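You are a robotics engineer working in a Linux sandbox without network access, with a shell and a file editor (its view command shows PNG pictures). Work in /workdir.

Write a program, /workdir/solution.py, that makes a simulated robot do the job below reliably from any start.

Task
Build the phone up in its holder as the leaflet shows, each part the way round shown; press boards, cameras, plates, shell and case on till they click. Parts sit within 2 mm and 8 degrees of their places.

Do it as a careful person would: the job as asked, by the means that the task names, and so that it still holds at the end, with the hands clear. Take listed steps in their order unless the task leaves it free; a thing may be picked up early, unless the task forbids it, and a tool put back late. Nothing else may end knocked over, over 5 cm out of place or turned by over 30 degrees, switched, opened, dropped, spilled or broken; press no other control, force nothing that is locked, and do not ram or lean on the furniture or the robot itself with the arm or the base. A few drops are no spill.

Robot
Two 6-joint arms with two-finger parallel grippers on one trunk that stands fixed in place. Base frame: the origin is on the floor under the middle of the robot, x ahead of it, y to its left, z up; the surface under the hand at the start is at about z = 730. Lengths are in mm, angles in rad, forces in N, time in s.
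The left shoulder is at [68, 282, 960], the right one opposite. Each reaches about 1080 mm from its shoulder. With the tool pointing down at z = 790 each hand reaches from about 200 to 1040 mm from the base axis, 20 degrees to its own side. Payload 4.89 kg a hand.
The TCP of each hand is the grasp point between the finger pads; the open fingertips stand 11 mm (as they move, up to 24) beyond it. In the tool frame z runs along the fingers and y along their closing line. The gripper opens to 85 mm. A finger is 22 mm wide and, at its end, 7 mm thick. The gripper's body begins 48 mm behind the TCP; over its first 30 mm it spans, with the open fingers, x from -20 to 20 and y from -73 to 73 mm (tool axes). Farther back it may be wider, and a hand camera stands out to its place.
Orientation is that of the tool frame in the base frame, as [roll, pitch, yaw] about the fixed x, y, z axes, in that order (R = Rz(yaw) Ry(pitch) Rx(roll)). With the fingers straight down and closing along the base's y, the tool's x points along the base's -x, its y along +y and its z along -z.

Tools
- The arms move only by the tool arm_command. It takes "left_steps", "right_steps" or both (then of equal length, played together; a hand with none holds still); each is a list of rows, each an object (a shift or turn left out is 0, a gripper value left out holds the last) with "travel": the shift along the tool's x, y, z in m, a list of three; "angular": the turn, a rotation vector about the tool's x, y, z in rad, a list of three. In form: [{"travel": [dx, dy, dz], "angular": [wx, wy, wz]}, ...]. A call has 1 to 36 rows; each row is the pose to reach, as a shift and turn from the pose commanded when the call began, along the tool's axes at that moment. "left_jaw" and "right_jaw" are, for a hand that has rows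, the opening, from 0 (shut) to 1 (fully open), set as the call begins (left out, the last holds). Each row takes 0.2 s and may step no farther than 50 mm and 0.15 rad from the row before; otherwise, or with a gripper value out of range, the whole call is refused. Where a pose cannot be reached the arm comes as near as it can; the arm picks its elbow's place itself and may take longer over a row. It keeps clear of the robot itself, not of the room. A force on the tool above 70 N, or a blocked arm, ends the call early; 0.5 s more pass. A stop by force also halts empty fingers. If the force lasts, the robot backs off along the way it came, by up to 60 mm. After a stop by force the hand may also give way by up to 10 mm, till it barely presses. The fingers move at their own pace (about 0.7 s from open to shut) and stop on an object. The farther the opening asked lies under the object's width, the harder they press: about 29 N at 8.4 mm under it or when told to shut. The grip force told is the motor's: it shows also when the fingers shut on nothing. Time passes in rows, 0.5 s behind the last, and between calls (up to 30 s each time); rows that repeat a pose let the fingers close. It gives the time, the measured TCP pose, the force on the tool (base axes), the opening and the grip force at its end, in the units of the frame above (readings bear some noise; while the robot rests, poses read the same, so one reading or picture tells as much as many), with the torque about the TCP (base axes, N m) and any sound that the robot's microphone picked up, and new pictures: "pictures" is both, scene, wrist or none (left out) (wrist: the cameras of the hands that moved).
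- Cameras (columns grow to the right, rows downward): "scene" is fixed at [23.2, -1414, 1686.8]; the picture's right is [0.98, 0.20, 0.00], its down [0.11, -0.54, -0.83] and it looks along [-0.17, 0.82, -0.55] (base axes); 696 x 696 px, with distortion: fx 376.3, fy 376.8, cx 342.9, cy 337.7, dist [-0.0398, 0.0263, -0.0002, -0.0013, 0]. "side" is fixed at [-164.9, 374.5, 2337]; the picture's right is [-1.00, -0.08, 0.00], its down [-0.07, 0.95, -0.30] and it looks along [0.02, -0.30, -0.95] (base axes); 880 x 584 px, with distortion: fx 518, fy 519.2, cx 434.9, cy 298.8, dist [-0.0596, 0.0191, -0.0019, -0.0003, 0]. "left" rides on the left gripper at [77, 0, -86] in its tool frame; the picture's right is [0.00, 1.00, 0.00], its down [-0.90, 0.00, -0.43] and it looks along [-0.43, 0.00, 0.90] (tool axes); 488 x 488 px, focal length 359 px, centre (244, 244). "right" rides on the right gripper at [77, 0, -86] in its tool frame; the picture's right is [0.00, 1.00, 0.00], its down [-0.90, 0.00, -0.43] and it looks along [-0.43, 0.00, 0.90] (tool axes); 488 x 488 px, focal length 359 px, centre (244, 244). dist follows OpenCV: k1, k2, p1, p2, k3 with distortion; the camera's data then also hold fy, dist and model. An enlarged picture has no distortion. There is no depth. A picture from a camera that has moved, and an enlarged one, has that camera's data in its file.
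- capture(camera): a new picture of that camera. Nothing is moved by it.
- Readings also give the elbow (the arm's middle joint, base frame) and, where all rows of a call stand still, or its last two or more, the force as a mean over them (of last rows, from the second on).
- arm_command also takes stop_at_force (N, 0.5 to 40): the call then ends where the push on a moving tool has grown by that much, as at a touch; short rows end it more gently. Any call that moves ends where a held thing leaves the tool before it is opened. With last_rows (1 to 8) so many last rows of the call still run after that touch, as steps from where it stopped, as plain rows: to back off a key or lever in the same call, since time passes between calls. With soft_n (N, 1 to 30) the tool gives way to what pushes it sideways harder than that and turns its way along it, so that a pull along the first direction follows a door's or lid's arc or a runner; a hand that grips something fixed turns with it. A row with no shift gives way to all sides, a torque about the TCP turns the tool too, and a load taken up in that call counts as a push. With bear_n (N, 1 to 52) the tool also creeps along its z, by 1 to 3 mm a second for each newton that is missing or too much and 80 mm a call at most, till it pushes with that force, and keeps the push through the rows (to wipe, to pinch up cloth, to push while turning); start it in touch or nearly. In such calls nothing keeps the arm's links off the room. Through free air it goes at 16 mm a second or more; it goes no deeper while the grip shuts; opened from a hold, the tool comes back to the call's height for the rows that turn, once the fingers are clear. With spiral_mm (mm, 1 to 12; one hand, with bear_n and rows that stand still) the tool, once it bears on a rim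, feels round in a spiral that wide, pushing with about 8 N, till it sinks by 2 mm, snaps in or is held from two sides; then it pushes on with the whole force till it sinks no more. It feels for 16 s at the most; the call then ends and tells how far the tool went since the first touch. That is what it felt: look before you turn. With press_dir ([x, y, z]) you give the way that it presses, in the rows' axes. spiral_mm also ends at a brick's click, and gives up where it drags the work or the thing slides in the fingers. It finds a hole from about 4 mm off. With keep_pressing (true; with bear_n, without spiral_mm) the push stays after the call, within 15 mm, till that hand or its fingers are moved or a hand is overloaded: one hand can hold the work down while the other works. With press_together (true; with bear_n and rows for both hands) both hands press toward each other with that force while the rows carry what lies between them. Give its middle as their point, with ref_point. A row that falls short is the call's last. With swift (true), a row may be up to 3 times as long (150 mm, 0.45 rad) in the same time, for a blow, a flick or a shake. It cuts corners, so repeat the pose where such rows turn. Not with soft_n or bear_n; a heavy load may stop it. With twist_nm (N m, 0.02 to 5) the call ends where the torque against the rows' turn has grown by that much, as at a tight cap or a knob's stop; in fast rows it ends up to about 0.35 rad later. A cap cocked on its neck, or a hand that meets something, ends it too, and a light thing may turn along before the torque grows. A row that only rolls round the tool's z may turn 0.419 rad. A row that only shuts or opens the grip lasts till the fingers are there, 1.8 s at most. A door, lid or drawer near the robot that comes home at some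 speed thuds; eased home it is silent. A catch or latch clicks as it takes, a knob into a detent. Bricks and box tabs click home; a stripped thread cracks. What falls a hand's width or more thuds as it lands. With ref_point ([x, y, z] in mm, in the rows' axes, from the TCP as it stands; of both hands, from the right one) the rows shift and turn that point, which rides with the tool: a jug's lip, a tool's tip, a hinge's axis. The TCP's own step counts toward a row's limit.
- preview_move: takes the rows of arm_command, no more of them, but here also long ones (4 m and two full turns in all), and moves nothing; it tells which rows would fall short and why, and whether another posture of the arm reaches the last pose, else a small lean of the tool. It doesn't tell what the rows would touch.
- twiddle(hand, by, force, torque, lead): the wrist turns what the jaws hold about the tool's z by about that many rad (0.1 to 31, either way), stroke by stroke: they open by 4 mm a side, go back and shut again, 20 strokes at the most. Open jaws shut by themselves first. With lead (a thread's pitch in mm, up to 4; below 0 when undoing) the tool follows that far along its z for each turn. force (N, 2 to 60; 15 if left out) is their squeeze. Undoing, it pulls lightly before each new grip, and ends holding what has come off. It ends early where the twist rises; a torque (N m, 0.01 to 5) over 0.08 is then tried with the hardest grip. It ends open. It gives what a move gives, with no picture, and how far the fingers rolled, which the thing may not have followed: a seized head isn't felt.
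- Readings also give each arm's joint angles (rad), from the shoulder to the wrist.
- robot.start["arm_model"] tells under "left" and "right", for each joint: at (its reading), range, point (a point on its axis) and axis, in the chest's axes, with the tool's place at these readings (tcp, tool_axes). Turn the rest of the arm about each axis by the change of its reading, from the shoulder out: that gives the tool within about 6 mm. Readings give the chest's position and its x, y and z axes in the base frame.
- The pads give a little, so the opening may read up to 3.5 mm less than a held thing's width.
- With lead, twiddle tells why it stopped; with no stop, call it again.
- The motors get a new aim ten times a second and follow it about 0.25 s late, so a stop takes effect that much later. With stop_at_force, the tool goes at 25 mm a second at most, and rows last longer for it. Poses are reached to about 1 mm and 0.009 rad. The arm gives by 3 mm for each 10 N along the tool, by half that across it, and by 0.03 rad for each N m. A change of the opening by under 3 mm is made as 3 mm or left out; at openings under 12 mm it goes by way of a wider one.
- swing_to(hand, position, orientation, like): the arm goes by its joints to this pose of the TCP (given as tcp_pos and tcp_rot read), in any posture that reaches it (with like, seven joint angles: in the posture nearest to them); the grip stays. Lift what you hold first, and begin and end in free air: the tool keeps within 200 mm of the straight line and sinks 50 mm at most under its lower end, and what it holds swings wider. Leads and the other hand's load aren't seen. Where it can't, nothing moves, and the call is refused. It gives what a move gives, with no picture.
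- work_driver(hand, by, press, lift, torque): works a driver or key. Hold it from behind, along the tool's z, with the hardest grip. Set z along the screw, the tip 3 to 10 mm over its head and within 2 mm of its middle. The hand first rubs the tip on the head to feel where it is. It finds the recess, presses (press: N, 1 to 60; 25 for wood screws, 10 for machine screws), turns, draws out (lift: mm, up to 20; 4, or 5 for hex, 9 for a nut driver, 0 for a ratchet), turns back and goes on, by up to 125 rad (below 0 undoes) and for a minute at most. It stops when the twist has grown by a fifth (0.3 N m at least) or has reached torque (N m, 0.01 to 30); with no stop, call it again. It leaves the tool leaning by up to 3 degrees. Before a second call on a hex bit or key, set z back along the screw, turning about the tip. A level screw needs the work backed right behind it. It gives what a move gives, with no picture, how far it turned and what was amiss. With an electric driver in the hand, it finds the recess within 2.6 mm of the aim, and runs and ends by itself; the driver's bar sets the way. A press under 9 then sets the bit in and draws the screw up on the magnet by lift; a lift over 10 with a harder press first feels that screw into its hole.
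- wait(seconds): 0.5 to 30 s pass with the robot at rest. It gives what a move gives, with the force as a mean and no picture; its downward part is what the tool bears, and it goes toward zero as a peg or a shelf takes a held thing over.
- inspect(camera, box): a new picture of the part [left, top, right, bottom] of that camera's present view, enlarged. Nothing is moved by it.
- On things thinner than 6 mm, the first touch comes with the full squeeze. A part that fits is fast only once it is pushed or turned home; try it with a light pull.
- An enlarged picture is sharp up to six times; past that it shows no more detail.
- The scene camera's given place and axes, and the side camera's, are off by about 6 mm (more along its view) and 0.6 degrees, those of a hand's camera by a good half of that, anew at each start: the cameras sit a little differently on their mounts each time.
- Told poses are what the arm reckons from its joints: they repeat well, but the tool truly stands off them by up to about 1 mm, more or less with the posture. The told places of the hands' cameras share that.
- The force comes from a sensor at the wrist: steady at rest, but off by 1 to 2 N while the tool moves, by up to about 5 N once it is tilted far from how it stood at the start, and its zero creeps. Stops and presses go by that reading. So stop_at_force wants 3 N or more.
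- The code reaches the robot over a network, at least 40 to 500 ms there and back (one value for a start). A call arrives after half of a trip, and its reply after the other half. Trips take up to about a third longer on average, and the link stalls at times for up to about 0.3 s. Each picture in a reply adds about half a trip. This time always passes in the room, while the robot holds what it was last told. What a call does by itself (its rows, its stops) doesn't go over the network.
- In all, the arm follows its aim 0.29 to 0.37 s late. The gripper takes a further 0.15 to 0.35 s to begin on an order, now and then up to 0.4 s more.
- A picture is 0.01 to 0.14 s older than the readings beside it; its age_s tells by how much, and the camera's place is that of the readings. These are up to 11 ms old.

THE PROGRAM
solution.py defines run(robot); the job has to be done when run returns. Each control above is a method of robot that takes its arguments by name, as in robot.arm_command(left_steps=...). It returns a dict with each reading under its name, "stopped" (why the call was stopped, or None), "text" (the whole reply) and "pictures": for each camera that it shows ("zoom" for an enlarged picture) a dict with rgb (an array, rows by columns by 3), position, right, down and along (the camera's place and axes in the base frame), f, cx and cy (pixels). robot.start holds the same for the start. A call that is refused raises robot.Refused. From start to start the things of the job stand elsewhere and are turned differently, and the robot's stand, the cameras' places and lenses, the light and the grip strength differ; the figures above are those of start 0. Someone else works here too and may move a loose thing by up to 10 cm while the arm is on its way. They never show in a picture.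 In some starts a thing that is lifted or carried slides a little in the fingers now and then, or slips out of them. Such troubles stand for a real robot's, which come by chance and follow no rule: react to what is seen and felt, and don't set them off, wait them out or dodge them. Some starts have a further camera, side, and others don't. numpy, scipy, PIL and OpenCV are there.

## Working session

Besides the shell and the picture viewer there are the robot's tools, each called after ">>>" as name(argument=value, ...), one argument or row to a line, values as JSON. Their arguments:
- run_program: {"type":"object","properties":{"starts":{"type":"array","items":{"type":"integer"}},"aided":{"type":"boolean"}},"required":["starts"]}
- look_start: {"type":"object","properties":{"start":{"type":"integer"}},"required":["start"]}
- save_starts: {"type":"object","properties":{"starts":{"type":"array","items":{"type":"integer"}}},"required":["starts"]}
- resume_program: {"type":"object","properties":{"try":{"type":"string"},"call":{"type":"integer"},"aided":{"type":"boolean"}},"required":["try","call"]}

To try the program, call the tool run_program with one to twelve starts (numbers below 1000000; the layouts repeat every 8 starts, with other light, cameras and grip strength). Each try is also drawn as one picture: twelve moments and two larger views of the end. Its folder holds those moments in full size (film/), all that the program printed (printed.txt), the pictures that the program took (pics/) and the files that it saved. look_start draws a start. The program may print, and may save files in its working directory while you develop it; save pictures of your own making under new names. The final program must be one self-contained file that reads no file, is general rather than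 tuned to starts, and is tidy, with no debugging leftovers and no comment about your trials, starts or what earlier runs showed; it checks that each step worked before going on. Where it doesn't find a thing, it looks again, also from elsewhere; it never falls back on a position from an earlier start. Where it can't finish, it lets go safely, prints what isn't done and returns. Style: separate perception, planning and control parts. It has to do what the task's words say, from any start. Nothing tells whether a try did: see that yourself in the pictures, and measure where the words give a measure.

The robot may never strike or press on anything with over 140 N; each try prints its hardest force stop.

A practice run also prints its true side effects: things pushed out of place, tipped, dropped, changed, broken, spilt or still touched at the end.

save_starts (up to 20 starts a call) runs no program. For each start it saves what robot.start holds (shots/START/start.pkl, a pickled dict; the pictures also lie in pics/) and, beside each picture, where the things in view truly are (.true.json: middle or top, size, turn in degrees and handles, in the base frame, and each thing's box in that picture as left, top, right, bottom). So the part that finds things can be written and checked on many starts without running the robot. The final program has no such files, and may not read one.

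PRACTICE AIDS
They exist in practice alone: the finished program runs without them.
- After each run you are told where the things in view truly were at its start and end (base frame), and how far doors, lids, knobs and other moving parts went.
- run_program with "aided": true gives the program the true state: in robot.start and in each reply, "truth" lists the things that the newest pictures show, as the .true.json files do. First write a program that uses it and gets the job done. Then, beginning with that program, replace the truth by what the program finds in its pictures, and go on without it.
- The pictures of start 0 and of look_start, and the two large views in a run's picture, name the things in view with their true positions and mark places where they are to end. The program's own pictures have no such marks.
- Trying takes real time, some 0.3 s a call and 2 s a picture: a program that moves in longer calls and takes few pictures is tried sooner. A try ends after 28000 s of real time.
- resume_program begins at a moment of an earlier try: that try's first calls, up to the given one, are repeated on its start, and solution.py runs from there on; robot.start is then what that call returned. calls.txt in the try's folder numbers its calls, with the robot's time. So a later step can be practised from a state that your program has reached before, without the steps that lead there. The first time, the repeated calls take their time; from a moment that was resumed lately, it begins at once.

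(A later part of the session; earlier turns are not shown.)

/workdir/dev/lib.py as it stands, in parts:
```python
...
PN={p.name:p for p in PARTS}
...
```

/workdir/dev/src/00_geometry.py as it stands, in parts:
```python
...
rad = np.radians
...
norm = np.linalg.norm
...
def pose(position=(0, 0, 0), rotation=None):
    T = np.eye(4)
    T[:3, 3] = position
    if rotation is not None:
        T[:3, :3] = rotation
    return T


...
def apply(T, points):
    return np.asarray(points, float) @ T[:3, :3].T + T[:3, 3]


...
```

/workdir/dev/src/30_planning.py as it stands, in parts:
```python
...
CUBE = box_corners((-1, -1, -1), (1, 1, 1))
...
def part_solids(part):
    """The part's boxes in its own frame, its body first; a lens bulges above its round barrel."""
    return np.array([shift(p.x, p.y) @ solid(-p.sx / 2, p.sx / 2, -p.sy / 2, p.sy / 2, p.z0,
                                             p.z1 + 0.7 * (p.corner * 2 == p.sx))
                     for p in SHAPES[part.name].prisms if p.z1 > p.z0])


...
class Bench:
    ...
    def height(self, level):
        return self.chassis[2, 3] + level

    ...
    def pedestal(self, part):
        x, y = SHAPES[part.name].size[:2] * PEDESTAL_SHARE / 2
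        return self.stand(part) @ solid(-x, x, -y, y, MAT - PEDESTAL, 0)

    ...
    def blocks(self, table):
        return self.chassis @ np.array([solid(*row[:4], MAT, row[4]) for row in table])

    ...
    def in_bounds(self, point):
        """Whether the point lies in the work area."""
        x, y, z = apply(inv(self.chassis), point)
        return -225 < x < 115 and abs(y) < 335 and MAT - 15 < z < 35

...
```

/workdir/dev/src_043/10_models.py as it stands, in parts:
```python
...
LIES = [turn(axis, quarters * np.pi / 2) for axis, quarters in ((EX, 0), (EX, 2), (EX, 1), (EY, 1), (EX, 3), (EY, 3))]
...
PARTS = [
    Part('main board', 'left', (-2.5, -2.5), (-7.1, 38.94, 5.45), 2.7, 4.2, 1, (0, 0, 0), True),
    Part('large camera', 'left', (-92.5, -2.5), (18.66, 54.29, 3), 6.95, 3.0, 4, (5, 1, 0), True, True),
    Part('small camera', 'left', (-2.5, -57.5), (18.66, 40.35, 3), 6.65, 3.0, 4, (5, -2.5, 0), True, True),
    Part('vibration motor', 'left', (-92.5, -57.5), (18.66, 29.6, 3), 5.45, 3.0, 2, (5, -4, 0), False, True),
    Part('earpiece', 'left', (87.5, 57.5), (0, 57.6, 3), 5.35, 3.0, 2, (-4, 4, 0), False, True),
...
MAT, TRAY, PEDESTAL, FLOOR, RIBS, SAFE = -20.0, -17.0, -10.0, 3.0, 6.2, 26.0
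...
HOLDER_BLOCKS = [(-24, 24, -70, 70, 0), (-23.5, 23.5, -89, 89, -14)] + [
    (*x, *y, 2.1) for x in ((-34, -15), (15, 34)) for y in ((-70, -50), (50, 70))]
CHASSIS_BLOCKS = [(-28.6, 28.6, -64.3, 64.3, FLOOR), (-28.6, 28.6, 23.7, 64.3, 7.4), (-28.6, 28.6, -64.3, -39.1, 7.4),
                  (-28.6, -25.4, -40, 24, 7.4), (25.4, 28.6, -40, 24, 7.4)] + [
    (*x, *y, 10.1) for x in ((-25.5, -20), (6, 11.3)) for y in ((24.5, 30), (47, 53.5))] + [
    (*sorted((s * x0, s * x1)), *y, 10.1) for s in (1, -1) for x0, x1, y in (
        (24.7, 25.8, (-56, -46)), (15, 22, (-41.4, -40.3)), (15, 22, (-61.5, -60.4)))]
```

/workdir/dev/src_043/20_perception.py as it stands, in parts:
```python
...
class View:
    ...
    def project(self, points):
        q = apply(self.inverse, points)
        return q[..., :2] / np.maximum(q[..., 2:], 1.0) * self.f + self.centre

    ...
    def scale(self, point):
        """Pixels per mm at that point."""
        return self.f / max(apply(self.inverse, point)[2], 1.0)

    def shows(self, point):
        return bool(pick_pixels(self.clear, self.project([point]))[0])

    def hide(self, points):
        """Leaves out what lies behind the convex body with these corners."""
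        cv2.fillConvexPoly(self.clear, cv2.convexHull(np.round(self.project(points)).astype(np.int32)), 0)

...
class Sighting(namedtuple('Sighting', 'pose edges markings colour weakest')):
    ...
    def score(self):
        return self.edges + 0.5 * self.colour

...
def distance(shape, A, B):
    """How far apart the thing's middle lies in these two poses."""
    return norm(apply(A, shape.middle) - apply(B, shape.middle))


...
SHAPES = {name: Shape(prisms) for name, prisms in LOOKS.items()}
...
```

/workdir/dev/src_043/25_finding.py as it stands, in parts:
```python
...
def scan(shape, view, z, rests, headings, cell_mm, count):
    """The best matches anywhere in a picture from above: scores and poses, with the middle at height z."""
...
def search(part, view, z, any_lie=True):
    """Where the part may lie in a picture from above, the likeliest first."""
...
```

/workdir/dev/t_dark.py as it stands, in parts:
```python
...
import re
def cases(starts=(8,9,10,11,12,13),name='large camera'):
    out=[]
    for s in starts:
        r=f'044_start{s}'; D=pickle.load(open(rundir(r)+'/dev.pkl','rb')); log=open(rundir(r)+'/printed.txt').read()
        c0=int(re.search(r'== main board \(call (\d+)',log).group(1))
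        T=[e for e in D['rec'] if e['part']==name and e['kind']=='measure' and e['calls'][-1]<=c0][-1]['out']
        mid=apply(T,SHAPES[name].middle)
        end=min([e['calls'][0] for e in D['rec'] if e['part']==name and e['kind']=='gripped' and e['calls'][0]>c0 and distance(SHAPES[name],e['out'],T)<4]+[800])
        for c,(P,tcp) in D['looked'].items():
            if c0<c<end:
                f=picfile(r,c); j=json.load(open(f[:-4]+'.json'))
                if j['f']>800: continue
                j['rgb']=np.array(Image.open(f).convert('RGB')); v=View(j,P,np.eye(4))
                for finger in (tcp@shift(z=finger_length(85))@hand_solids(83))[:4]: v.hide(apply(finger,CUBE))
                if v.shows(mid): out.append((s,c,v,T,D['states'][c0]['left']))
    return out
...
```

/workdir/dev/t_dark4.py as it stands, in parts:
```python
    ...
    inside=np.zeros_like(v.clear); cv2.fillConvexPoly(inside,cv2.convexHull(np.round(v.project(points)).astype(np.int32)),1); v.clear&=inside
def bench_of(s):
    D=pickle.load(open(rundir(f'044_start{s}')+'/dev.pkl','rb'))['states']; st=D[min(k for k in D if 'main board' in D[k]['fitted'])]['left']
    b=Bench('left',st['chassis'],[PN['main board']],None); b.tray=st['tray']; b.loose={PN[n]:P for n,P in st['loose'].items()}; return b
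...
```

>>> run_program(
  starts=[10,11,12,14,15],
  aided=true,
)

```text
start 10: the program ran to its end; ended at 1366 s after 801 calls; force stops 0; side effects: none; picture: runs/045_start10/film.png
truly, at the start (base frame, mm): vibration motor middle [440.0, 140.0, 743.0], turned -90.0 degrees; earpiece middle [585.0, 151.0, 736.0], turned -110.0 degrees; loudspeaker middle [480.0, 189.0, 736.0], turned -81.0 degrees; lithium battery middle [630.0, -165.0, 743.0], turned -90.0 degrees; sim carrier middle [634.0, -238.0, 737.0], turned -104.0 degrees; main board middle [549.0, 197.0, 740.0], turned -84.0 degrees; board shield middle [620.0, 195.0, 741.0], turned -90.0 degrees; large camera middle [440.0, 195.0, 744.0], turned -90.0 degrees; small camera middle [530.0, 140.0, 743.0], turned -90.0 degrees; charging board middle [620.0, 140.0, 742.0], turned -90.0 degrees; antenna plate middle [549.0, 255.0, 741.0], turned -90.0 degrees; rear shell middle [440.0, -200.0, 743.0], turned -90.0 degrees; bumper case middle [535.0, -200.0, 745.0], turned -90.0 degrees; precision driver middle [626.0, 351.0, 795.0], turned -90.0 degrees; precision driver middle [662.0, 351.0, 795.0], turned -90.0 degrees; precision driver middle [626.0, 387.0, 795.0], turned -90.0 degrees
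truly, at the end (base frame, mm): vibration motor middle [449.0, 166.0, 740.0], turned 170.0 degrees; earpiece middle [585.0, 151.0, 736.0], turned -110.0 degrees; loudspeaker middle [480.0, 189.0, 736.0], turned -81.0 degrees; lithium battery middle [630.0, -165.0, 743.0], turned -90.0 degrees; sim carrier middle [634.0, -238.0, 737.0], turned -104.0 degrees; main board middle [573.0, 39.0, 757.0], turned -90.0 degrees; board shield middle [620.0, 195.0, 741.0], turned -90.0 degrees; large camera middle [421.0, 206.0, 740.0], turned -96.0 degrees; small camera middle [498.0, 127.0, 738.0], turned 147.0 degrees; charging board middle [620.0, 140.0, 742.0], turned -90.0 degrees; antenna plate middle [549.0, 255.0, 741.0], turned -90.0 degrees; rear shell middle [440.0, -200.0, 743.0], turned -90.0 degrees; bumper case middle [535.0, -200.0, 745.0], turned -90.0 degrees; phone chassis middle [580.0, 0.0, 755.0], turned -90.0 degrees; phone leaflet middle [809.0, 56.0, 863.0], turned -87.0 degrees; precision driver middle [626.0, 351.0, 795.0], turned -90.0 degrees
                                                                                                                                                                                                                                                                                                                                                                                                                                                                                                                                                                                                                                                                                                                                                                                                                                                                                                                                                                                                                                                                                                                                                                                                                                                                                                                                                                       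                                                                                                                                                                                                                                                                                                                                                                                                                                                                                                                                                                                                                                                                                                                                                                                                                                                                                                                                                                                                                                                                                                                                                                                                                           .

start 11: the program ran to its end; ended at 1580 s after 801 calls; force stops 0; side effects: wp camera is still touched; picture: runs/045_start11/film.png
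truly, at the start (base frame, mm): earpiece middle [620.0, 255.0, 743.0], turned -90.0 degrees; loudspeaker middle [434.0, 238.0, 736.0], turned -90.0 degrees; lithium battery middle [630.0, -165.0, 743.0], turned -90.0 degrees; sim carrier middle [632.0, -238.0, 737.0], turned -99.0 degrees; main board middle [530.0, 195.0, 741.0], turned -90.0 degrees; board shield middle [619.0, 206.0, 740.0], turned -86.0 degrees; large camera middle [440.0, 195.0, 744.0], turned -90.0 degrees; small camera middle [530.0, 140.0, 743.0], turned -90.0 degrees; charging board middle [579.0, 166.0, 735.0], turned -93.0 degrees; antenna plate middle [565.0, 255.0, 738.0], turned -90.0 degrees; rear shell middle [440.0, -200.0, 743.0], turned -90.0 degrees; bumper case middle [535.0, -200.0, 745.0], turned -90.0 degrees; precision driver middle [662.0, 351.0, 795.0], turned -90.0 degrees; precision driver middle [626.0, 351.0, 795.0], turned -90.0 degrees; precision driver middle [662.0, 387.0, 795.0], turned -90.0 degrees; precision driver middle [626.0, 387.0, 795.0], turned -90.0 degrees
truly, at the end (base frame, mm): earpiece middle [620.0, 255.0, 743.0], turned -90.0 degrees; loudspeaker middle [434.0, 238.0, 736.0], turned -90.0 degrees; lithium battery middle [630.0, -165.0, 743.0], turned -90.0 degrees; sim carrier middle [632.0, -238.0, 737.0], turned -99.0 degrees; main board middle [573.0, 39.0, 757.0], turned -90.0 degrees; board shield middle [619.0, 206.0, 740.0], turned -86.0 degrees; large camera middle [440.0, 196.0, 747.0], turned -89.0 degrees; small camera middle [487.0, 129.0, 738.0], turned 164.0 degrees; charging board middle [554.0, 149.0, 735.0], turned -91.0 degrees; antenna plate middle [565.0, 255.0, 738.0], turned -90.0 degrees; rear shell middle [440.0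, -200.0, 743.0], turned -90.0 degrees; bumper case middle [535.0, -200.0, 745.0], turned -90.0 degrees; spare bit middle [548.0, 367.0, 748.0], turned -90.0 degrees; bit ring middle [435.0, 405.0, 741.0], turned -90.0 degrees; spare bit middle [548.0, 392.0, 748.0], turned -90.0 degrees; phone chassis middle [580.0, 0.0, 755.0], turned -90.0 degrees
                                                                                                                                                                                                                                                                                                                                                                                                                                                                                                                                                                                                                                                                                                                                                                                                                                                                                                                                                                                                                                                                                                                                                                                                                                                                                                                                                                                                                                                                                                                                                                                                                                                                                                                                                                                                                                                                                                                                                                                                                                                                                                                               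                                                                                                                                                                                                                                                                                                                                                                                                                                                                   .

start 12: the program ran to its end; ended at 1694 s after 801 calls; force stops 0; side effects: none; picture: runs/045_start12/film.png
truly, at the start (base frame, mm): earpiece middle [595.0, 258.0, 736.0], turned -86.0 degrees; loudspeaker middle [461.0, 239.0, 736.0], turned -93.0 degrees; lithium battery middle [630.0, -165.0, 743.0], turned -90.0 degrees; sim carrier middle [620.0, -251.0, 740.0], turned -85.0 degrees; main board middle [530.0, 195.0, 741.0], turned -90.0 degrees; board shield middle [616.0, 217.0, 738.0], turned -79.0 degrees; small camera middle [617.0, 141.0, 743.0], turned -95.0 degrees; charging board middle [581.0, 160.0, 735.0], turned -64.0 degrees; antenna plate middle [531.0, 239.0, 738.0], turned -100.0 degrees; rear shell middle [440.0, -200.0, 743.0], turned -90.0 degrees; bumper case middle [535.0, -200.0, 745.0], turned -90.0 degrees; precision driver middle [662.0, 351.0, 795.0], turned -90.0 degrees; precision driver middle [626.0, 351.0, 795.0], turned -90.0 degrees; precision driver middle [662.0, 387.0, 795.0], turned -90.0 degrees; precision driver middle [626.0, 387.0, 795.0], turned -90.0 degrees; precision driver middle [662.0, 423.0, 795.0], turned -90.0 degrees
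truly, at the end (base frame, mm): earpiece middle [595.0, 258.0, 736.0], turned -86.0 degrees; loudspeaker middle [461.0, 239.0, 736.0], turned -93.0 degrees; lithium battery middle [630.0, -165.0, 743.0], turned -90.0 degrees; sim carrier middle [620.0, -251.0, 740.0], turned -85.0 degrees; main board middle [572.0, 39.0, 757.0], turned -91.0 degrees; board shield middle [616.0, 217.0, 738.0], turned -79.0 degrees; small camera middle [489.0, 127.0, 738.0], turned -151.0 degrees; charging board middle [581.0, 160.0, 735.0], turned -64.0 degrees; antenna plate middle [531.0, 239.0, 738.0], turned -100.0 degrees; rear shell middle [440.0, -200.0, 743.0], turned -90.0 degrees; bumper case middle [535.0, -200.0, 745.0], turned -90.0 degrees; phone chassis middle [580.0, 0.0, 755.0], turned -90.0 degrees; precision driver middle [626.0, 351.0, 795.0], turned -90.0 degrees; precision driver middle [662.0, 351.0, 795.0], turned -90.0 degrees; spare bit middle [548.0, 343.0, 748.0], turned -90.0 degrees; phone leaflet middle [796.0, 11.0, 863.0], turned -94.0 degrees
                                                                                                                                                                                                                                                                                                                                                                                                                                                                                                                                                                                                                                                                                                                                                                                                                                                                                                                                                                                                                                                                                                                                                                                                                                                                                                                                                                         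                                                                                                                                                                                                                                                                                                                                                                                                                                                                                                                                                                                                                                                                                                                                                                                                                                                                                                                                                                                                                                                                                                                                                                                                                         .

start 14: the program ran to its end; ended at 886 s after 520 calls; force stops 0; side effects: none; picture: runs/045_start14/film.png
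truly, at the start (base frame, mm): vibration motor middle [440.0, 140.0, 743.0], turned -90.0 degrees; earpiece middle [622.0, 241.0, 736.0], turned 91.0 degrees; loudspeaker middle [445.0, 238.0, 736.0], turned -91.0 degrees; lithium battery middle [630.0, -165.0, 743.0], turned -90.0 degrees; sim carrier middle [632.0, -249.0, 741.0], turned -95.0 degrees; main board middle [540.0, 194.0, 741.0], turned -91.0 degrees; board shield middle [613.0, 195.0, 741.0], turned -91.0 degrees; large camera middle [440.0, 195.0, 744.0], turned -90.0 degrees; small camera middle [530.0, 140.0, 743.0], turned -90.0 degrees; charging board middle [620.0, 140.0, 742.0], turned -90.0 degrees; antenna plate middle [530.0, 255.0, 741.0], turned -90.0 degrees; rear shell middle [440.0, -200.0, 743.0], turned -90.0 degrees; bumper case middle [528.0, -204.0, 745.0], turned -86.0 degrees; precision driver middle [626.0, 351.0, 795.0], turned -90.0 degrees; precision driver middle [662.0, 351.0, 795.0], turned -90.0 degrees; precision driver middle [626.0, 387.0, 795.0], turned -90.0 degrees
truly, at the end (base frame, mm): vibration motor middle [599.0, 29.0, 756.0], turned 90.0 degrees; earpiece middle [622.0, 241.0, 736.0], turned 91.0 degrees; loudspeaker middle [473.0, 229.0, 736.0], turned -90.0 degrees; lithium battery middle [630.0, -165.0, 743.0], turned -90.0 degrees; sim carrier middle [632.0, -249.0, 741.0], turned -95.0 degrees; main board middle [573.0, 39.0, 757.0], turned -90.0 degrees; board shield middle [613.0, 195.0, 741.0], turned -91.0 degrees; large camera middle [599.0, 54.0, 757.0], turned -178.0 degrees; small camera middle [599.0, 40.0, 756.0], turned 180.0 degrees; charging board middle [620.0, 140.0, 742.0], turned -90.0 degrees; antenna plate middle [530.0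, 255.0, 741.0], turned -90.0 degrees; rear shell middle [440.0, -200.0, 743.0], turned -90.0 degrees; bumper case middle [528.0, -204.0, 745.0], turned -86.0 degrees; precision driver middle [626.0, 387.0, 795.0], turned -90.0 degrees; precision driver middle [626.0, 423.0, 795.0], turned -90.0 degrees; precision driver middle [626.0, 351.0, 795.0], turned -90.0 degrees
                                                                                                                                                                                                                                                                                                                                                                                                                                                                                                                                                                                                                                                                                                                                                                                                                                                                                                                                                                                                                                                                                                                                                                                                                                                                                                                                                                                                                                                                                                                                                                                                                                                                                                                                                                                                                                                                                                                                                                                                                                                                                                          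                                                                                                                                                                                                                                                                                                                                                                                                                                                                                        .

start 15: the program ran to its end; ended at 1071 s after 577 calls; force stops 0; side effects: none; picture: runs/045_start15/film.png
truly, at the start (base frame, mm): earpiece middle [631.0, 241.0, 736.0], turned -119.0 degrees; lithium battery middle [630.0, -165.0, 743.0], turned -90.0 degrees; sim carrier middle [636.0, -251.0, 741.0], turned -93.0 degrees; main board middle [529.0, 195.0, 741.0], turned -88.0 degrees; board shield middle [618.0, 197.0, 741.0], turned -87.0 degrees; charging board middle [578.0, 149.0, 735.0], turned -80.0 degrees; antenna plate middle [530.0, 255.0, 741.0], turned -90.0 degrees; rear shell middle [440.0, -200.0, 743.0], turned -90.0 degrees; bumper case middle [541.0, -203.0, 745.0], turned -93.0 degrees; precision driver middle [662.0, 351.0, 795.0], turned -90.0 degrees; precision driver middle [626.0, 351.0, 795.0], turned -90.0 degrees; precision driver middle [662.0, 387.0, 795.0], turned -90.0 degrees; precision driver middle [626.0, 387.0, 795.0], turned -90.0 degrees; precision driver middle [662.0, 423.0, 795.0], turned -90.0 degrees; precision driver middle [626.0, 423.0, 795.0], turned -90.0 degrees; precision driver middle [626.0, 459.0, 795.0], turned -90.0 degrees
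truly, at the end (base frame, mm): vibration motor middle [598.0, 29.0, 756.0], turned 90.0 degrees; earpiece middle [631.0, 241.0, 736.0], turned -119.0 degrees; lithium battery middle [630.0, -165.0, 743.0], turned -90.0 degrees; sim carrier middle [636.0, -251.0, 741.0], turned -93.0 degrees; main board middle [573.0, 39.0, 757.0], turned -90.0 degrees; board shield middle [618.0, 197.0, 741.0], turned -87.0 degrees; large camera middle [599.0, 54.0, 757.0], turned 0.0 degrees; small camera middle [599.0, 40.0, 756.0], turned 179.0 degrees; charging board middle [578.0, 149.0, 735.0], turned -80.0 degrees; antenna plate middle [530.0, 255.0, 741.0], turned -90.0 degrees; rear shell middle [440.0, -200.0, 743.0], turned -90.0 degrees; bumper case middle [541.0, -203.0, 745.0], turned -93.0 degrees; precision driver middle [626.0, 387.0, 795.0], turned -90.0 degrees; precision driver middle [626.0, 423.0, 795.0], turned -90.0 degrees; precision driver middle [626.0, 351.0, 795.0], turned -90.0 degrees; precision driver middle [626.0, 459.0, 795.0], turned -90.0 degrees
                                                                                                                                                                                                                                                                                                                                                                                                                                                                                                                                                                                                                                                                                                                                                                                                                                                                                                                                                                                                                                                                                                                                                                                                                                                                                                                                                                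                                                                                                                                                                                                                                                                                                                                                                                                                                                                                                                                                                                                                                                                                                                                                                                                                                                                                                                                                                                                                                                                                                                                                                                                                                  .
```

```bash
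cd /workdir/dev; for s in 10 11 12; do echo "--- $s"; awk '/== large camera/{c++} c>=1' ../runs/045_start$s/printed.txt | grep -v "tcp-aim" | cut -c1-130 | head -48; done
```

```text
--- 10
== large camera (call 210, cpu 49)
 #217 measure 0.30/0.19/0.91 [ 44.4 258.1 -16.9] [ 97.9 -28.6  18.9]
 #223 measure 0.43/0.00/0.89 [ 80.7 272.6 -17.1] [180.   0.   0.]
 #227 measure 0.09/0.00/0.93 [ 78.8 262.8 -14.1] [-148.  -102.5    0. ]
 #233 measure 0.20/0.21/0.86 [ 76.2 268.  -17.3] [-11.8  25.3  67. ]
 #239 measure 0.22/0.02/0.90 [ 19.2 195.6  -8.5] [-162.1   -1.    73.8]
 #243 measure 0.46/0.00/0.94 [ 79.  121.6 -14.8] [180.    0.2  -0. ]
 #253 measure 0.59/0.00/0.38 seat [3.71 0.23 9.46] [-162.7   -2.3   74.3]
 #257 measure 0.60/0.79/0.53 seat [-2.87 13.36 11.64] [ 88.7 -32.   30.6]
  #260 left hand out of reach, approached as far as the arm can: row 1 (row 1: joint 3 at its end (1 is at the shoulder); short by
 #265 measure 0.47/0.00/0.87 [  81.3 -121.7  -12.8] [ 101.4 -102.2  -40. ]
  #268 left hand out of reach, approached as far as the arm can: row 5 (row 5: the arm would meet the other arm; short by 4.0 mm a
  #270 left hand out of reach, approached as far as the arm can: row 1 (row 1: the arm would meet the other arm; short by 3.0 mm a
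 #274 measure 1.00/0.00/0.92 [12.7  5.6 -1.5] [80.3 80.5 61.3]
 #278 measure 1.00/0.00/0.91 [12.5  0.4 -1.3] [82.3 82.2 59.6]
  #283 left hand out of reach, approached as far as the arm can: row 2 (row 2: the arm would meet the other arm; short by 13.0 mm 
  #284 left hand out of reach, approached as far as the arm can: row 1 (row 1: the arm would meet the other arm; short by 4.0 mm a
  #285 left hand out of reach, approached as far as the arm can: row 1 (row 1: the arm would meet the other arm; short by 15.0 mm 
  #286 left hand out of reach, approached as far as the arm can: row 1 (row 1: the arm would meet the other arm; short by 7.0 mm a
 plan 8.3 w 13.5 pinch 1 slack 1.7 at [ 0.  -4.  -6.7] pick 0/6 -> [-142.  195.   -3.] 0/-12
 #289 follow 0.33/0.97 [-3.49 -0.04  0.17] [-0.  -0.1  0.2] open 16.3
Trying again: the large camera no longer lies where it was.
 #298 measure 0.59/0.00/0.92 [13.2  7.3 -2.2] [-72.9  76.7 -58.8]
 #308 measure 0.56/0.00/0.70 [ 3.1 44.  11.7] [175.9  -0.9 -34.6]
 #314 measure 0.31/0.32/0.68 [16.5 39.3 12. ] [  0. -90.   0.]
 #320 measure 0.36/0.28/0.70 seat [ -2.02 -13.3    9.42] [ -0.1 -90.   -0.1]
 #326 measure 0.43/0.00/0.93 [-12.9 -29.2   8.3] [-127.3 -127.3    0. ]
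  #331 left hand out of reach, approached as far as the arm can: row 2 (row 2: the arm would meet the other arm; short by 14.0 mm 
  #332 left hand out of reach, approached as far as the arm can: row 1 (row 1: the arm would meet the other arm; short by 4.0 mm a
  #335 left hand out of reach, approached as far as the arm can: row 1 (row 1: the arm would meet the other arm; short by 5.0 mm a
  #336 left hand out of reach, approached as far as the arm can: row 1 (row 1: the arm would meet the other arm; short by 4.0 mm a
  #337 left hand out of reach, approached as far as the arm can: row 1 (row 1: the arm would meet the other arm; short by 11.0 mm 
  #338 left hand out of reach, approached as far as the arm can: row 1 (row 1: the arm would meet the other arm; short by 5.0 mm a
 #344 measure 0.07/0.06/0.90 [ 78.5 123.5 -17.7] [-0.   0.  66.6]
  #347 left hand out of reach, approached as far as the arm can: row 4 (row 4: the arm would meet the other arm; short by 4.0 mm a
  #349 left hand out of reach, approached as far as the arm can: row 1 (row 1: the arm would meet the other arm; short by 3.0 mm a
 #356 measure 0.28/0.38/0.84 [-124.1 -142.7   -8. ] [90.7 27.5 59.3]
  #357 left hand out of reach, approached as far as the arm can: row 11 (row 11: the arm would meet the other arm; short by 5.0 mm
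  #359 left hand out of reach, approached as far as the arm can: row 1 (row 1: the arm would meet the other arm; short by 5.0 mm a
 #363 measure 0.30/0.25/0.85 [-119.5 -145.5   -9.3] [117.  -22.1  38.2]
  #364 left hand out of reach, approached as far as the arm can: row 11 (row 11: the arm would meet the other arm; short by 5.0 mm
  #366 left hand out of reach, approached as far as the arm can: row 1 (row 1: the arm would meet the other arm; short by 3.0 mm a
 #370 measure 0.36/0.30/0.84 [-120.9 -140.4   -6.1] [117.1 -19.4  43.4]
  #371 left hand out of reach, approached as far as the arm can: row 11 (row 11: the arm would meet the other arm; short by 4.0 mm
  #373 left hand out of reach, approached as far as the arm can: row 1 (row 1: the arm would meet the other arm; short by 4.0 mm a
 #377 measure 0.35/0.00/0.93 [-122.9 -157.9   -7.4] [77.9 71.5 90.5]
 #385 measure 0.13/0.00/0.91 [-149.4  201.3  -11.3] [152.7  95.3   0. ]
 #391 measure 0.17/0.02/0.94 [ 73.5 258.4  -8.1] [-108.5   -7.4   38.5]
--- 11
== large camera (call 180, cpu 39)
 #187 measure 0.11/0.00/0.94 [ 38.3 139.4  -4.6] [147.4 103.3  -0. ]
 #193 measure 0.36/0.00/0.89 [ 78.7 121.4 -13.7] [   0.2 -180.     0. ]
 #197 measure 0.13/0.00/0.87 [ 77.6 226.9 -10.6] [  -0. -180.    0.]
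 #201 measure 0.12/0.00/0.95 [ 75.2 209.8 -10.8] [  -0.1 -180.    -0. ]
 #207 measure 0.49/0.00/0.93 [ 80.4 121.3 -17.8] [-180.    -0.1    0. ]
 #211 measure 0.45/0.00/0.90 [ 78.4 121.7 -14.4] [180.    0.1  -0. ]
 #215 measure 0.18/0.04/0.90 [ 81.6 184.2  -9.5] [-149.9  -18.8   72.7]
 #219 measure 0.13/0.00/0.85 [ 80.3 175.4 -13.9] [180.   -0.1   0. ]
 #223 measure 0.23/0.02/0.92 [ 82.  176.4 -11.4] [-162.5   -0.1   77. ]
 #227 measure 0.02/0.02/0.94 [ 66.  168.7  -5.5] [133.3  36.3 -94.7]
 #233 measure 0.43/0.00/0.83 [ 80.7 273.  -18.1] [-180.     0.1    0. ]
 #237 measure 0.20/0.22/0.81 [ 75.8 268.6 -18.1] [-11.4  24.2  65.6]
 #243 measure 0.73/0.00/0.64 seat [  1.38 -14.32   5.44] [180.   -0.2   0. ]
 plan 8.0 w 13.5 pinch 1 slack 2.5 at [10.3  0.  -3.3] pick -0/-20 -> [-139.  195.   -3.] 0/-20
 #246 follow 0.51/0.64 [-0.4   0.13  0.21] [-0.1 -3.3 -0.2] open 18.9
Trying again: the fingers did not close on the large camera.
 #260 measure 0.42/0.34/0.65 seat [ -1.04 -14.27   5.57] [  0.1 -90.    0.1]
 #266 measure 0.46/0.00/0.92 [ 78.6 121.8 -15.1] [   0. -180.   -0.]
 #270 measure 0.46/0.00/0.91 [ 78.7 121.7 -15. ] [   0.1 -180.     0. ]
 #276 measure 0.22/0.00/0.95 [-81.5 121.8  -0.7] [180.   -0.1   0. ]
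 #282 measure 0.25/0.00/0.93 [-80.2 122.   -9.8] [180.    0.1   0. ]
 #286 measure 0.04/0.00/0.83 [ 80.4 142.9 -14.3] [   2.3 -180.     0. ]
 #294 measure 0.49/0.01/0.66 seat [ 3.87 -0.54  8.53] [162.4  -2.2 -73.4]
 #300 measure 0.52/0.00/0.67 seat [ 0.51 -0.73  6.43] [180.    0.4   0. ]
 #306 measure 0.55/0.00/0.62 [16.8 27.3 13.5] [-105.1  -15.4  -19.2]
 #312 measure 0.22/0.20/0.67 [17.2 28.1  1.9] [ 0.  -0.  60.9]
  #315 left hand out of reach, approached as far as the arm can: row 5 (row 5: the arm would meet the other arm; short by 14.0 mm 
  #317 left hand out of reach, approached as far as the arm can: row 1 (row 1: the arm would meet the other arm; short by 4.0 mm a
  #318 left hand out of reach, approached as far as the arm can: row 1 (row 1: the arm would meet the other arm; short by 3.0 mm a
 #324 measure 0.24/0.00/0.92 [ 75.5 122.  -11.2] [-127.3 -127.3   -0. ]
 #330 measure 0.43/0.00/0.91 [ 81.  121.6 -15.4] [-114.8 -114.3   23.9]
  #335 left hand out of reach, approached as far as the arm can: row 1 (row 1: the arm would meet the other arm; short by 9.0 mm a
  #336 left hand out of reach, approached as far as the arm can: row 1 (row 1: the arm would meet the other arm; short by 4.0 mm a
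  #337 left hand out of reach, approached as far as the arm can: row 1 (row 1: the arm would meet the other arm; short by 9.0 mm a
  #338 left hand out of reach, approached as far as the arm can: row 1 (row 1: the arm would meet the other arm; short by 5.0 mm a
  #339 left hand out of reach, approached as far as the arm can: row 1 (row 1: the arm would meet the other arm; short by 10.0 mm 
  #340 left hand out of reach, approached as far as the arm can: row 1 (row 1: the arm would meet the other arm; short by 6.0 mm a
  #341 left hand out of reach, approached as far as the arm can: row 1 (row 1: the arm would meet the other arm; short by 42.0 mm 
  #342 left hand out of reach, approached as far as the arm can: row 1 (row 1: the arm would meet the other arm; short by 39.0 mm 
 #356 measure 0.44/0.00/0.90 [-172.5  272.4  -13.3] [-180.     0.1   -0. ]
 #364 measure 0.52/0.00/0.94 [ 39.2 139.8  -5.5] [180.   -0.3  -0. ]
 plan 7.5 w 13.5 pinch 0 slack 2.5 at [ 0.  -6.5 -5. ] pick -90/55 -> [-143.  195.   -3.] 0/-35
 #378 follow 0.53/0.93 [0.36 1.65 2.14] [-1.1  0.1 -0.2] open 18.9
Trying again: the large camera no longer lies where it was.
 #386 measure 0.52/0.00/0.94 [ 39.2 139.7  -5.5] [-180.     0.1    0. ]
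 #394 measure 0.16/0.21/0.88 [-27.8 164.3  -9.5] [89.8  7.5  7.5]
 #400 measure 0.11/0.00/0.93 [-48.7 136.8  -4.6] [  86.4 -157.9   -0. ]
--- 12
== large camera (call 156, cpu 34)
 #161 survey misses ['small camera']
 #165 measure 0.43/0.00/0.88 [ 81.2 272.5 -17.3] [180.   0.   0.]
 #169 measure 0.20/0.00/0.95 [ 78.7 262.5 -11.6] [140.4  95.  -36.3]
 #177 measure 0.44/0.00/0.90 [ 34.9 191.7  -4.9] [  0.2 180.   -0. ]
 #181 measure 0.46/0.00/0.90 [ 34.9 191.5  -5.1] [   0.1 -180.     0. ]
 #187 measure 0.32/0.40/0.93 [ 22.  194.9   4. ] [-0.2 90.   0.2]
 #191 measure 0.44/0.00/0.89 [ 34.5 192.   -4. ] [  0.1 180.   -0. ]
 #195 measure 0.44/0.00/0.93 [ 79.4 121.7 -14.8] [   0.3 -180.    -0. ]
 #199 measure 0.45/0.00/0.94 [ 79.  121.7 -14.3] [   0.2 -180.    -0. ]
 #207 measure 0.68/0.00/0.61 seat [  0.02 -14.56   6.56] [-179.     0.2  -17.1]
 #211 measure 0.71/0.00/0.79 [ 3.8 42.2 12.6] [-166.3    1.4   67.7]
 plan 2.2 w 13.5 pinch 0 slack 2.5 at [-8.6  0.   4.9] pick -1/32 -> [-138.  196.   -3.] 0/-12
 #217 follow 0.66/0.63 [-0.16 -2.15  0.01] [ 0.3 -0.6 -0.9] open 18.3
Trying again: the fingers did not close on the large camera.
 #230 measure 0.63/0.00/0.61 [ 1.9 41.2 13.9] [180.   -1.6   0. ]
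 #236 measure 0.10/0.00/0.93 [ 78.7 123.4 -14.2] [-42.8 174.8  -0. ]
 #242 measure 0.29/0.00/0.85 [-100.6  122.1  -13.1] [180.    0.1  -0. ]
 #248 measure 0.27/0.00/0.89 [-103.   122.4  -13.6] [180.    0.2  -0. ]
 #256 measure 0.58/0.00/0.66 [ 2.9 41.2 12.6] [180.   -1.9  -0. ]
 #262 measure 0.59/0.00/0.69 seat [  1.09 -14.18   5.32] [-180.     0.3   -0. ]
 #268 measure 0.57/0.00/0.74 [ 3.8 41.4 12.5] [  -2.2 -135.4    0.4]
 #276 measure 0.43/0.00/0.89 [ 34.9 191.8  -5.2] [   0.1 -180.     0. ]
 #282 measure 0.38/0.00/0.89 [ 34.6 191.9  -4.3] [  -0.1 -180.    -0. ]
 #286 measure 0.45/0.00/0.94 [ 78.8 121.5 -14.1] [-180.    -0.3    0. ]
 #294 measure 0.37/0.00/0.81 [ -21.2 -144.    -7.3] [-166.5   -2.    65.5]
  #297 left hand out of reach, approached as far as the arm can: row 8 (row 8: the arm would meet the other arm; short by 4.0 mm a
  #299 left hand out of reach, approached as far as the arm can: row 1 (row 1: the arm would meet the other arm; short by 2.0 mm a
 plan 3.9 w 13.5 pinch 0 slack 2.5 at [-3.7  0.   4.6] pick -1/5 -> [-138.  196.   -3.] 0/-40
 #303 follow 0.80/0.80 [-0.02  0.1   0.04] [-0.1 -0.9 -0. ] open 18.3
Trying again: the fingers did not close on the large camera.
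 #316 measure 0.63/0.00/0.66 [ 1.9 41.9 14.4] [-180.     1.7   -0. ]
 #322 measure 0.45/0.00/0.94 [ 79.1 121.6 -14.5] [   0.3 -180.     0. ]
 #326 measure 0.46/0.00/0.94 [ 79.1 121.5 -14.5] [   0.1 -180.    -0. ]
 #330 measure 0.22/0.00/0.96 [ 81.5 151.8 -24. ] [ 0. 90. -0.]
 #334 measure 0.04/0.00/0.93 [ 78.5 145.3 -12.4] [ 100.6 -149.3    0. ]
 #338 measure 0.05/0.06/0.87 [ 80.4 139.  -18.4] [ 0.   0.  63.4]
 #346 measure 0.59/0.00/0.67 [ 1.8 42.1 15.1] [-180.     1.5   -0. ]
 #352 measure 0.23/0.00/0.94 [-12.9   6.    8.9] [-127.2 -127.4   -0. ]
 #358 measure 0.59/0.00/0.70 seat [  0.43 -13.96   5.54] [180.    0.1  -0. ]
 #364 measure 0.35/0.00/0.92 [ 79.4 121.5 -14. ] [   0.2 -180.     0. ]
 #370 measure 0.43/0.00/0.90 [ 34.7 191.8  -4.9] [   0.2 -180.     0. ]
 #376 measure 0.44/0.00/0.92 [ 34.7 191.8  -4.9] [   0. -180.    0.]
 plan 4.1 w 13.5 pinch 0 slack 2.5 at [ 0.  -6.8 -3.3] pick 89/-55 -> [-135.  196.   -3.] 0/35
 #390 follow 0.75/0.45 [2.15 0.59 0.83] [-0.5  0.4 -0.3] open 18.8
Trying again: the fingers did not close on the large camera.
 #403 measure 0.57/0.00/0.70 [ 1.2 42.  14.8] [-180.     1.6   -0. ]
 #409 measure 0.45/0.00/0.94 [ 79.  121.6 -14.3] [   0.3 -180.    -0. ]
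```

```bash
cd /workdir/dev && sed -i "s/def cases(starts=(8,9,10,11,12,13),name='large camera'):/def cases(starts=(8,9,10,11,12,13),name='large camera',run='044'):/; s/r=f'044_start{s}'; D=pickle/r=f'{run}_start{s}'; D=pickle/" t_dark.py && sed -i "s/def bench_of(s):/def bench_of(s,run='044'):/; s/rundir(f'044_start{s}')/rundir(f'{run}_start{s}')/" t_dark4.py && cat > t_dark8.py <<'E'
from t_dark4 import *
def allcases(name='large camera'):
    out=[]
    for run,ss in (('044',(8,9,10,11,12,13)),('045',(10,11,12,14,15))):
        seen={}
        for s,c,v,T,st in cases(ss,name,run):
            if v.f<710: continue
            seen[s]=seen.get(s,0)+1
            if seen[s]>5: continue
            b=bench_of(s,run); pt=PN[name]
            for p,P in b.loose.items():
                if p!=pt:
                    for S in P@part_solids(p): v.hide(apply(S,CUBE))
            for S in b.blocks(HOLDER_BLOCKS+CHASSIS_BLOCKS): v.hide(apply(S,CUBE))
            for p in PARTS:
                if p.side=='left' and p!=pt: v.hide(apply(b.pedestal(p),CUBE))
            if v.shows(apply(T,SHAPES[name].middle)): out.append((f'{run}/{s}/{c}',v,T,b))
    return out
if __name__=='__main__':
  ims=[]
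  for tag,v,T,b in allcases():
    z=b.height(TRAY+4); cell=1.1; hs=np.arange(0,np.pi/2-0.01,rad(15)); line=tag+' off %.0f'%(norm(v.project(apply(T,shape.middle))-v.centre)/v.scale(T[:3,3]))
    for nm,rests in (('up',[np.eye(4)]),('3',LIES[1:4]),('5',LIES[1:]),('sides',LIES[2:])):
        sp=scan(shape,v,z+shape.middle[2],rests,hs,cell,8); k=[(i,round(float(sc),2),round(G[2,2])) for i,(sc,G) in enumerate(sp) if norm((apply(G,shape.middle)-apply(T,shape.middle))[:2])<10]
        line+=f' | {nm} {k[:1]} top {sp[0][0]:.2f}'
    res=[x for x in search(part,v,z) if b.in_bounds(x.pose[:3,3])][:3]
    k=[(i,round(float(x.score()),2)) for i,x in enumerate(res) if distance(shape,x.pose,T)<9]
    print(line,'=>',k)
E
time python3 t_dark8.py
```

```text
044/8/222 off 83 | up [] top 1.19 | 3 [(0, 1.41, 0)] top 1.41 | 5 [(4, 1.41, 0)] top 1.43 | sides [(4, 1.41, 0)] top 1.43 => [(0, 1.24)]
044/10/250 off 38 | up [(3, 1.12, 1)] top 1.19 | 3 [] top 1.38 | 5 [(4, 1.35, 0)] top 1.39 | sides [(4, 1.35, 0)] top 1.39 => [(0, 0.82)]
044/10/289 off 109 | up [] top 1.19 | 3 [(0, 1.33, 0)] top 1.33 | 5 [(0, 1.33, 0)] top 1.33 | sides [(0, 1.33, 0)] top 1.33 => [(0, 1.2)]
044/10/309 off 39 | up [(4, 1.1, 1)] top 1.19 | 3 [] top 1.41 | 5 [] top 1.41 | sides [] top 1.41 => [(0, 0.77)]
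044/10/377 off 48 | up [(4, 1.08, 1)] top 1.17 | 3 [] top 1.48 | 5 [] top 1.48 | sides [] top 1.48 => [(0, 0.78)]
044/10/385 off 40 | up [(4, 1.11, 1)] top 1.17 | 3 [] top 1.41 | 5 [] top 1.42 | sides [] top 1.42 => [(0, 0.91)]
044/11/190 off 42 | up [(7, 1.09, 1)] top 1.16 | 3 [(2, 1.35, 0)] top 1.41 | 5 [] top 1.46 | sides [] top 1.46 => [(0, 1.28)]
044/11/501 off 41 | up [(7, 1.1, 1)] top 1.17 | 3 [(2, 1.35, 0)] top 1.39 | 5 [] top 1.44 | sides [] top 1.44 => [(0, 1.3)]
044/13/291 off 53 | up [(7, 1.11, 1)] top 1.31 | 3 [(0, 1.47, 0)] top 1.47 | 5 [(0, 1.47, 0)] top 1.47 | sides [(0, 1.47, 0)] top 1.47 => [(0, 1.09)]
045/10/245 off 38 | up [(5, 1.1, 1)] top 1.24 | 3 [] top 1.39 | 5 [] top 1.41 | sides [] top 1.41 => [(0, 0.8)]
045/11/348 off 39 | up [] top 1.17 | 3 [(5, 1.33, 0)] top 1.39 | 5 [] top 1.47 | sides [] top 1.47 => []
045/11/721 off 40 | up [] top 1.18 | 3 [(2, 1.36, 0)] top 1.39 | 5 [(5, 1.38, 0)] top 1.45 | sides [(5, 1.38, 0)] top 1.45 => [(0, 1.34)]
045/12/201 off 30 | up [(6, 1.12, 1)] top 1.16 | 3 [] top 1.52 | 5 [] top 1.52 | sides [] top 1.52 => []
045/12/615 off 31 | up [(7, 1.11, 1)] top 1.19 | 3 [] top 1.47 | 5 [] top 1.47 | sides [] top 1.47 => []
045/12/709 off 30 | up [(7, 1.12, 1)] top 1.18 | 3 [] top 1.44 | 5 [] top 1.44 | sides [] top 1.44 => []
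045/14/134 off 122 | up [(7, 1.15, 1)] top 1.26 | 3 [(0, 1.44, 0)] top 1.44 | 5 [(0, 1.49, 0)] top 1.49 | sides [(0, 1.49, 0)] top 1.49 => [(2, 1.32)]
045/14/168 off 122 | up [(5, 1.15, 1)] top 1.27 | 3 [(0, 1.47, 0)] top 1.47 | 5 [(1, 1.48, 0)] top 1.48 | sides [(1, 1.48, 0)] top 1.48 => [(0, 0.85), (1, 1.34)]
045/14/222 off 37 | up [(5, 1.13, 1)] top 1.22 | 3 [(1, 1.53, 0)] top 1.54 | 5 [(1, 1.53, 0)] top 1.54 | sides [(1, 1.53, 0)] top 1.54 => [(0, 1.37), (1, 0.92)]
045/15/236 off 61 | up [] top 1.26 | 3 [(0, 1.43, 0)] top 1.43 | 5 [(0, 1.43, 0)] top 1.43 | sides [(0, 1.43, 0)] top 1.43 => [(0, 1.3)]
real	0m54.513s
user	1m17.315s
sys	0m9.271s
```

```bash
cd /workdir/dev && sed -n 210,348p src/50_job.py; head -30 src/00_geometry.py | grep -n import
```

```text
    # ---- Handling a part ----

    def pick(self, part, T, grasp):
        """Grips the part; gives its pose in the tool's frame."""
        arm, shape = self.arm, SHAPES[part.name]
        tool = grasp.tips @ inv(arm.tips(grasp.width))
        rise = shape.size.max() * np.sin(tilt(inv(levelled(T)) @ T)) / 2 + 14
        self.travel(shift(*(rise * grasp.way)) @ T @ tool, grasp.width + 2 * grasp.slack)
        arm.trim(grasp.way)
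        sighting = follow(part, arm.look(apply(T, shape.middle), shape.radius + 5), T, arm.tcp)
        if sighting.score() < 0.7 or norm(sighting.pose[:3, 3] - T[:3, 3]) > 2.5:
            raise Trouble(f'the {part.name} no longer lies where it was')
        T = shift(*(sighting.pose[:2, 3] - T[:2, 3])) @ T
        if arm.lower(T @ tool, grasp.way) > 1.5:
            raise Trouble(f'the fingers met something beside the {part.name}')
        for _ in range(1 if grasp.pinch else 3):
            sighting = self.close_on(part, T, grasp)
            if angle_between(sighting.pose, T) < rad(6):
                held = inv(arm.tcp) @ sighting.pose
                arm.load = apply(held, shape.corners)
                return held
            arm.set_jaw(grasp.width + RELEASE)
        raise Trouble(f'the {part.name} lies askew between the fingers')

    def close_on(self, part, T, grasp):
        """Closes the fingers on the part at T; gives a sighting of it between them."""
        arm, shape = self.arm, SHAPES[part.name]
        squeeze = LIGHT if grasp.pinch and T[2, 2] < 0 and not part.tumbles else FIRM
        arm.narrowest = grasp.width - squeeze / 2
        if grasp.pinch:
            arm.pinch(grasp.width - squeeze, grasp.way)
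        else:
            arm.set_jaw(grasp.width - LIGHT)
            arm.set_jaw(grasp.width - squeeze)
        if arm.opening > grasp.width + 1.5:
            arm.set_jaw(arm.opening + RELEASE)
            raise Trouble(f'the fingers closed on something wider than the {part.name}')
        if not arm.holding():
            raise Trouble(f'the fingers did not close on the {part.name}')
        held = inv(arm.tcp) @ T
        held[1, 3] += arm.stretch[1] - apply(held, part_solids(part)[0][:3, 3])[1]
        view = arm.look(apply(arm.tcp @ held, shape.middle), shape.radius + 5)
        sighting, self.imprint = as_gripped(part, view, arm.tcp @ held, arm.tcp)
        if sighting.score() < 0.6:
            raise Trouble(f'the {part.name} is not seen between the fingers')
        return sighting

    def check_hold(self, part, held):
        """The part's pose in the tool's frame as the camera sees it now."""
        arm, shape = self.arm, SHAPES[part.name]
        if not arm.holding():
            raise Trouble(f'the {part.name} slipped out of the fingers')
        view = arm.look(apply(arm.tcp @ held, shape.middle), shape.radius + 5)
        sighting = in_hand(self.imprint, view, arm.tcp @ held, arm.tcp)
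        if sighting.edges < 0.45:
            raise Trouble(f'the {part.name} is not seen in the fingers')
        held = inv(arm.tcp) @ sighting.pose
        arm.load = apply(held, shape.corners)
        return held

    def set_down(self, part, held, width, goal):
        """Carries the part to the goal, or as near above it as the fingers have room to open."""
        arm, bench = self.arm, self.bench
        self.travel(shift(z=bench.height(SAFE - 8) - goal[2, 3]) @ goal @ inv(held))
        held = self.check_hold(part, held)
        drop = release_height(goal @ inv(held) @ arm.tips(width), width, bench.obstacles(part), margin=0.4)[0]
        target = shift(z=drop) @ goal @ inv(held)
        over_walls = bench.height(14.5) - goal[2, 3] - drop if goal[2, 3] > bench.height(0) else 0
        arm.go(shift(z=max(over_walls, 7)) @ target, step=5)
        arm.trim()
        arm.lower(target)

    def feed_slot(self, part, held, goal):
        """Carries the SIM carrier to its slot and feeds it in as far as the fingers allow."""
        arm, bench = self.arm, self.bench
        inwards = bench.chassis[:3, 0]
        depth = SHAPES[part.name].size[0] - SLOT_ENTRY
        before = goal @ shift(x=-depth - 5)

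        def feed(target, force):
            arm.go(target, step=1.5, stop_at_force=force)
            return depth + ((arm.tcp @ held)[:3, 3] - goal[:3, 3]) @ inwards

        self.travel(shift(z=12) @ before @ inv(held))
        held = self.check_hold(part, held)
        arm.go(shift(z=6) @ before @ inv(held), step=3)
        arm.trim()
        arm.lower(before @ inv(held))
        held = self.check_hold(part, held)
        for y, z in ((0, 0), (0, 0.4), (0, -0.4), (0, 0.8), (0, -0.8), (0.6, 0), (-0.6, 0), (0, 1.2), (0, -1.2)):
            aside = shift(*(bench.chassis[:3, :3] @ (0, y, z)))
            arm.go(aside @ before @ shift(x=-2.2) @ inv(held), step=3.6)
            arm.trim(-inwards)
            inside = feed(aside @ goal @ inv(held), 4)
            if 3 < inside < depth - 1:
                inside = feed(aside @ goal @ inv(held), 8)
            if inside > depth - 2.5:
                return
        arm.go(before @ inv(held), step=3)
        raise Trouble(f'the {part.name} does not go into its slot')

    def let_go(self, width):
        arm = self.arm
        if arm.opening < width + RELEASE:
            arm.set_jaw(width + RELEASE)
        arm.load = arm.load[:0]
        arm.go(shift(z=8) @ arm.aim, step=2.7, rest=0)

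    def draw(self, part, T, drag):
        """Draws the part along with the shut fingers."""
        arm = self.arm
        target = drag.tips @ inv(arm.tips(0))
        self.travel(shift(z=9) @ target, 0)
        arm.trim()
        self.bench.loose[part] = arm.drag(target, [drag.motion]) @ T

    def move(self, part, T, plan):
        """Takes the part one step nearer to its place."""
        arm, bench = self.arm, self.bench
        width, origin = plan.grasp.width, None
        try:
            held = self.pick(part, T, plan.grasp)
            origin = arm.aim
            arm.go(shift(z=6) @ origin, step=2, rest=0)
            if part is SIM and np.allclose(plan.goal, bench.delivery(part)):
                self.feed_slot(part, held, plan.goal)
            else:
                self.set_down(part, held, width, plan.goal)
            bench.loose[part], bench.failed = plan.goal, []
        except Trouble:
            bench.failed.append(T @ plan.grasp.tips)
            if origin is not None and arm.holding():
                self.travel(shift(z=10) @ origin)
                arm.lower(origin)
            elif origin is not None:
                bench.loose[part] = bench.fallen(part, arm.tcp @ held)
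            raise
        finally:
            self.let_go(width)
7:import copy
8:from collections import namedtuple
9:from contextlib import suppress
10:from dataclasses import dataclass
11:from functools import partial
12:from itertools import product, takewhile
14:import cv2
15:import numpy as np
16:from scipy.ndimage import gaussian_filter1d
17:from scipy.optimize import least_squares
18:from scipy.spatial.transform import Rotation
```

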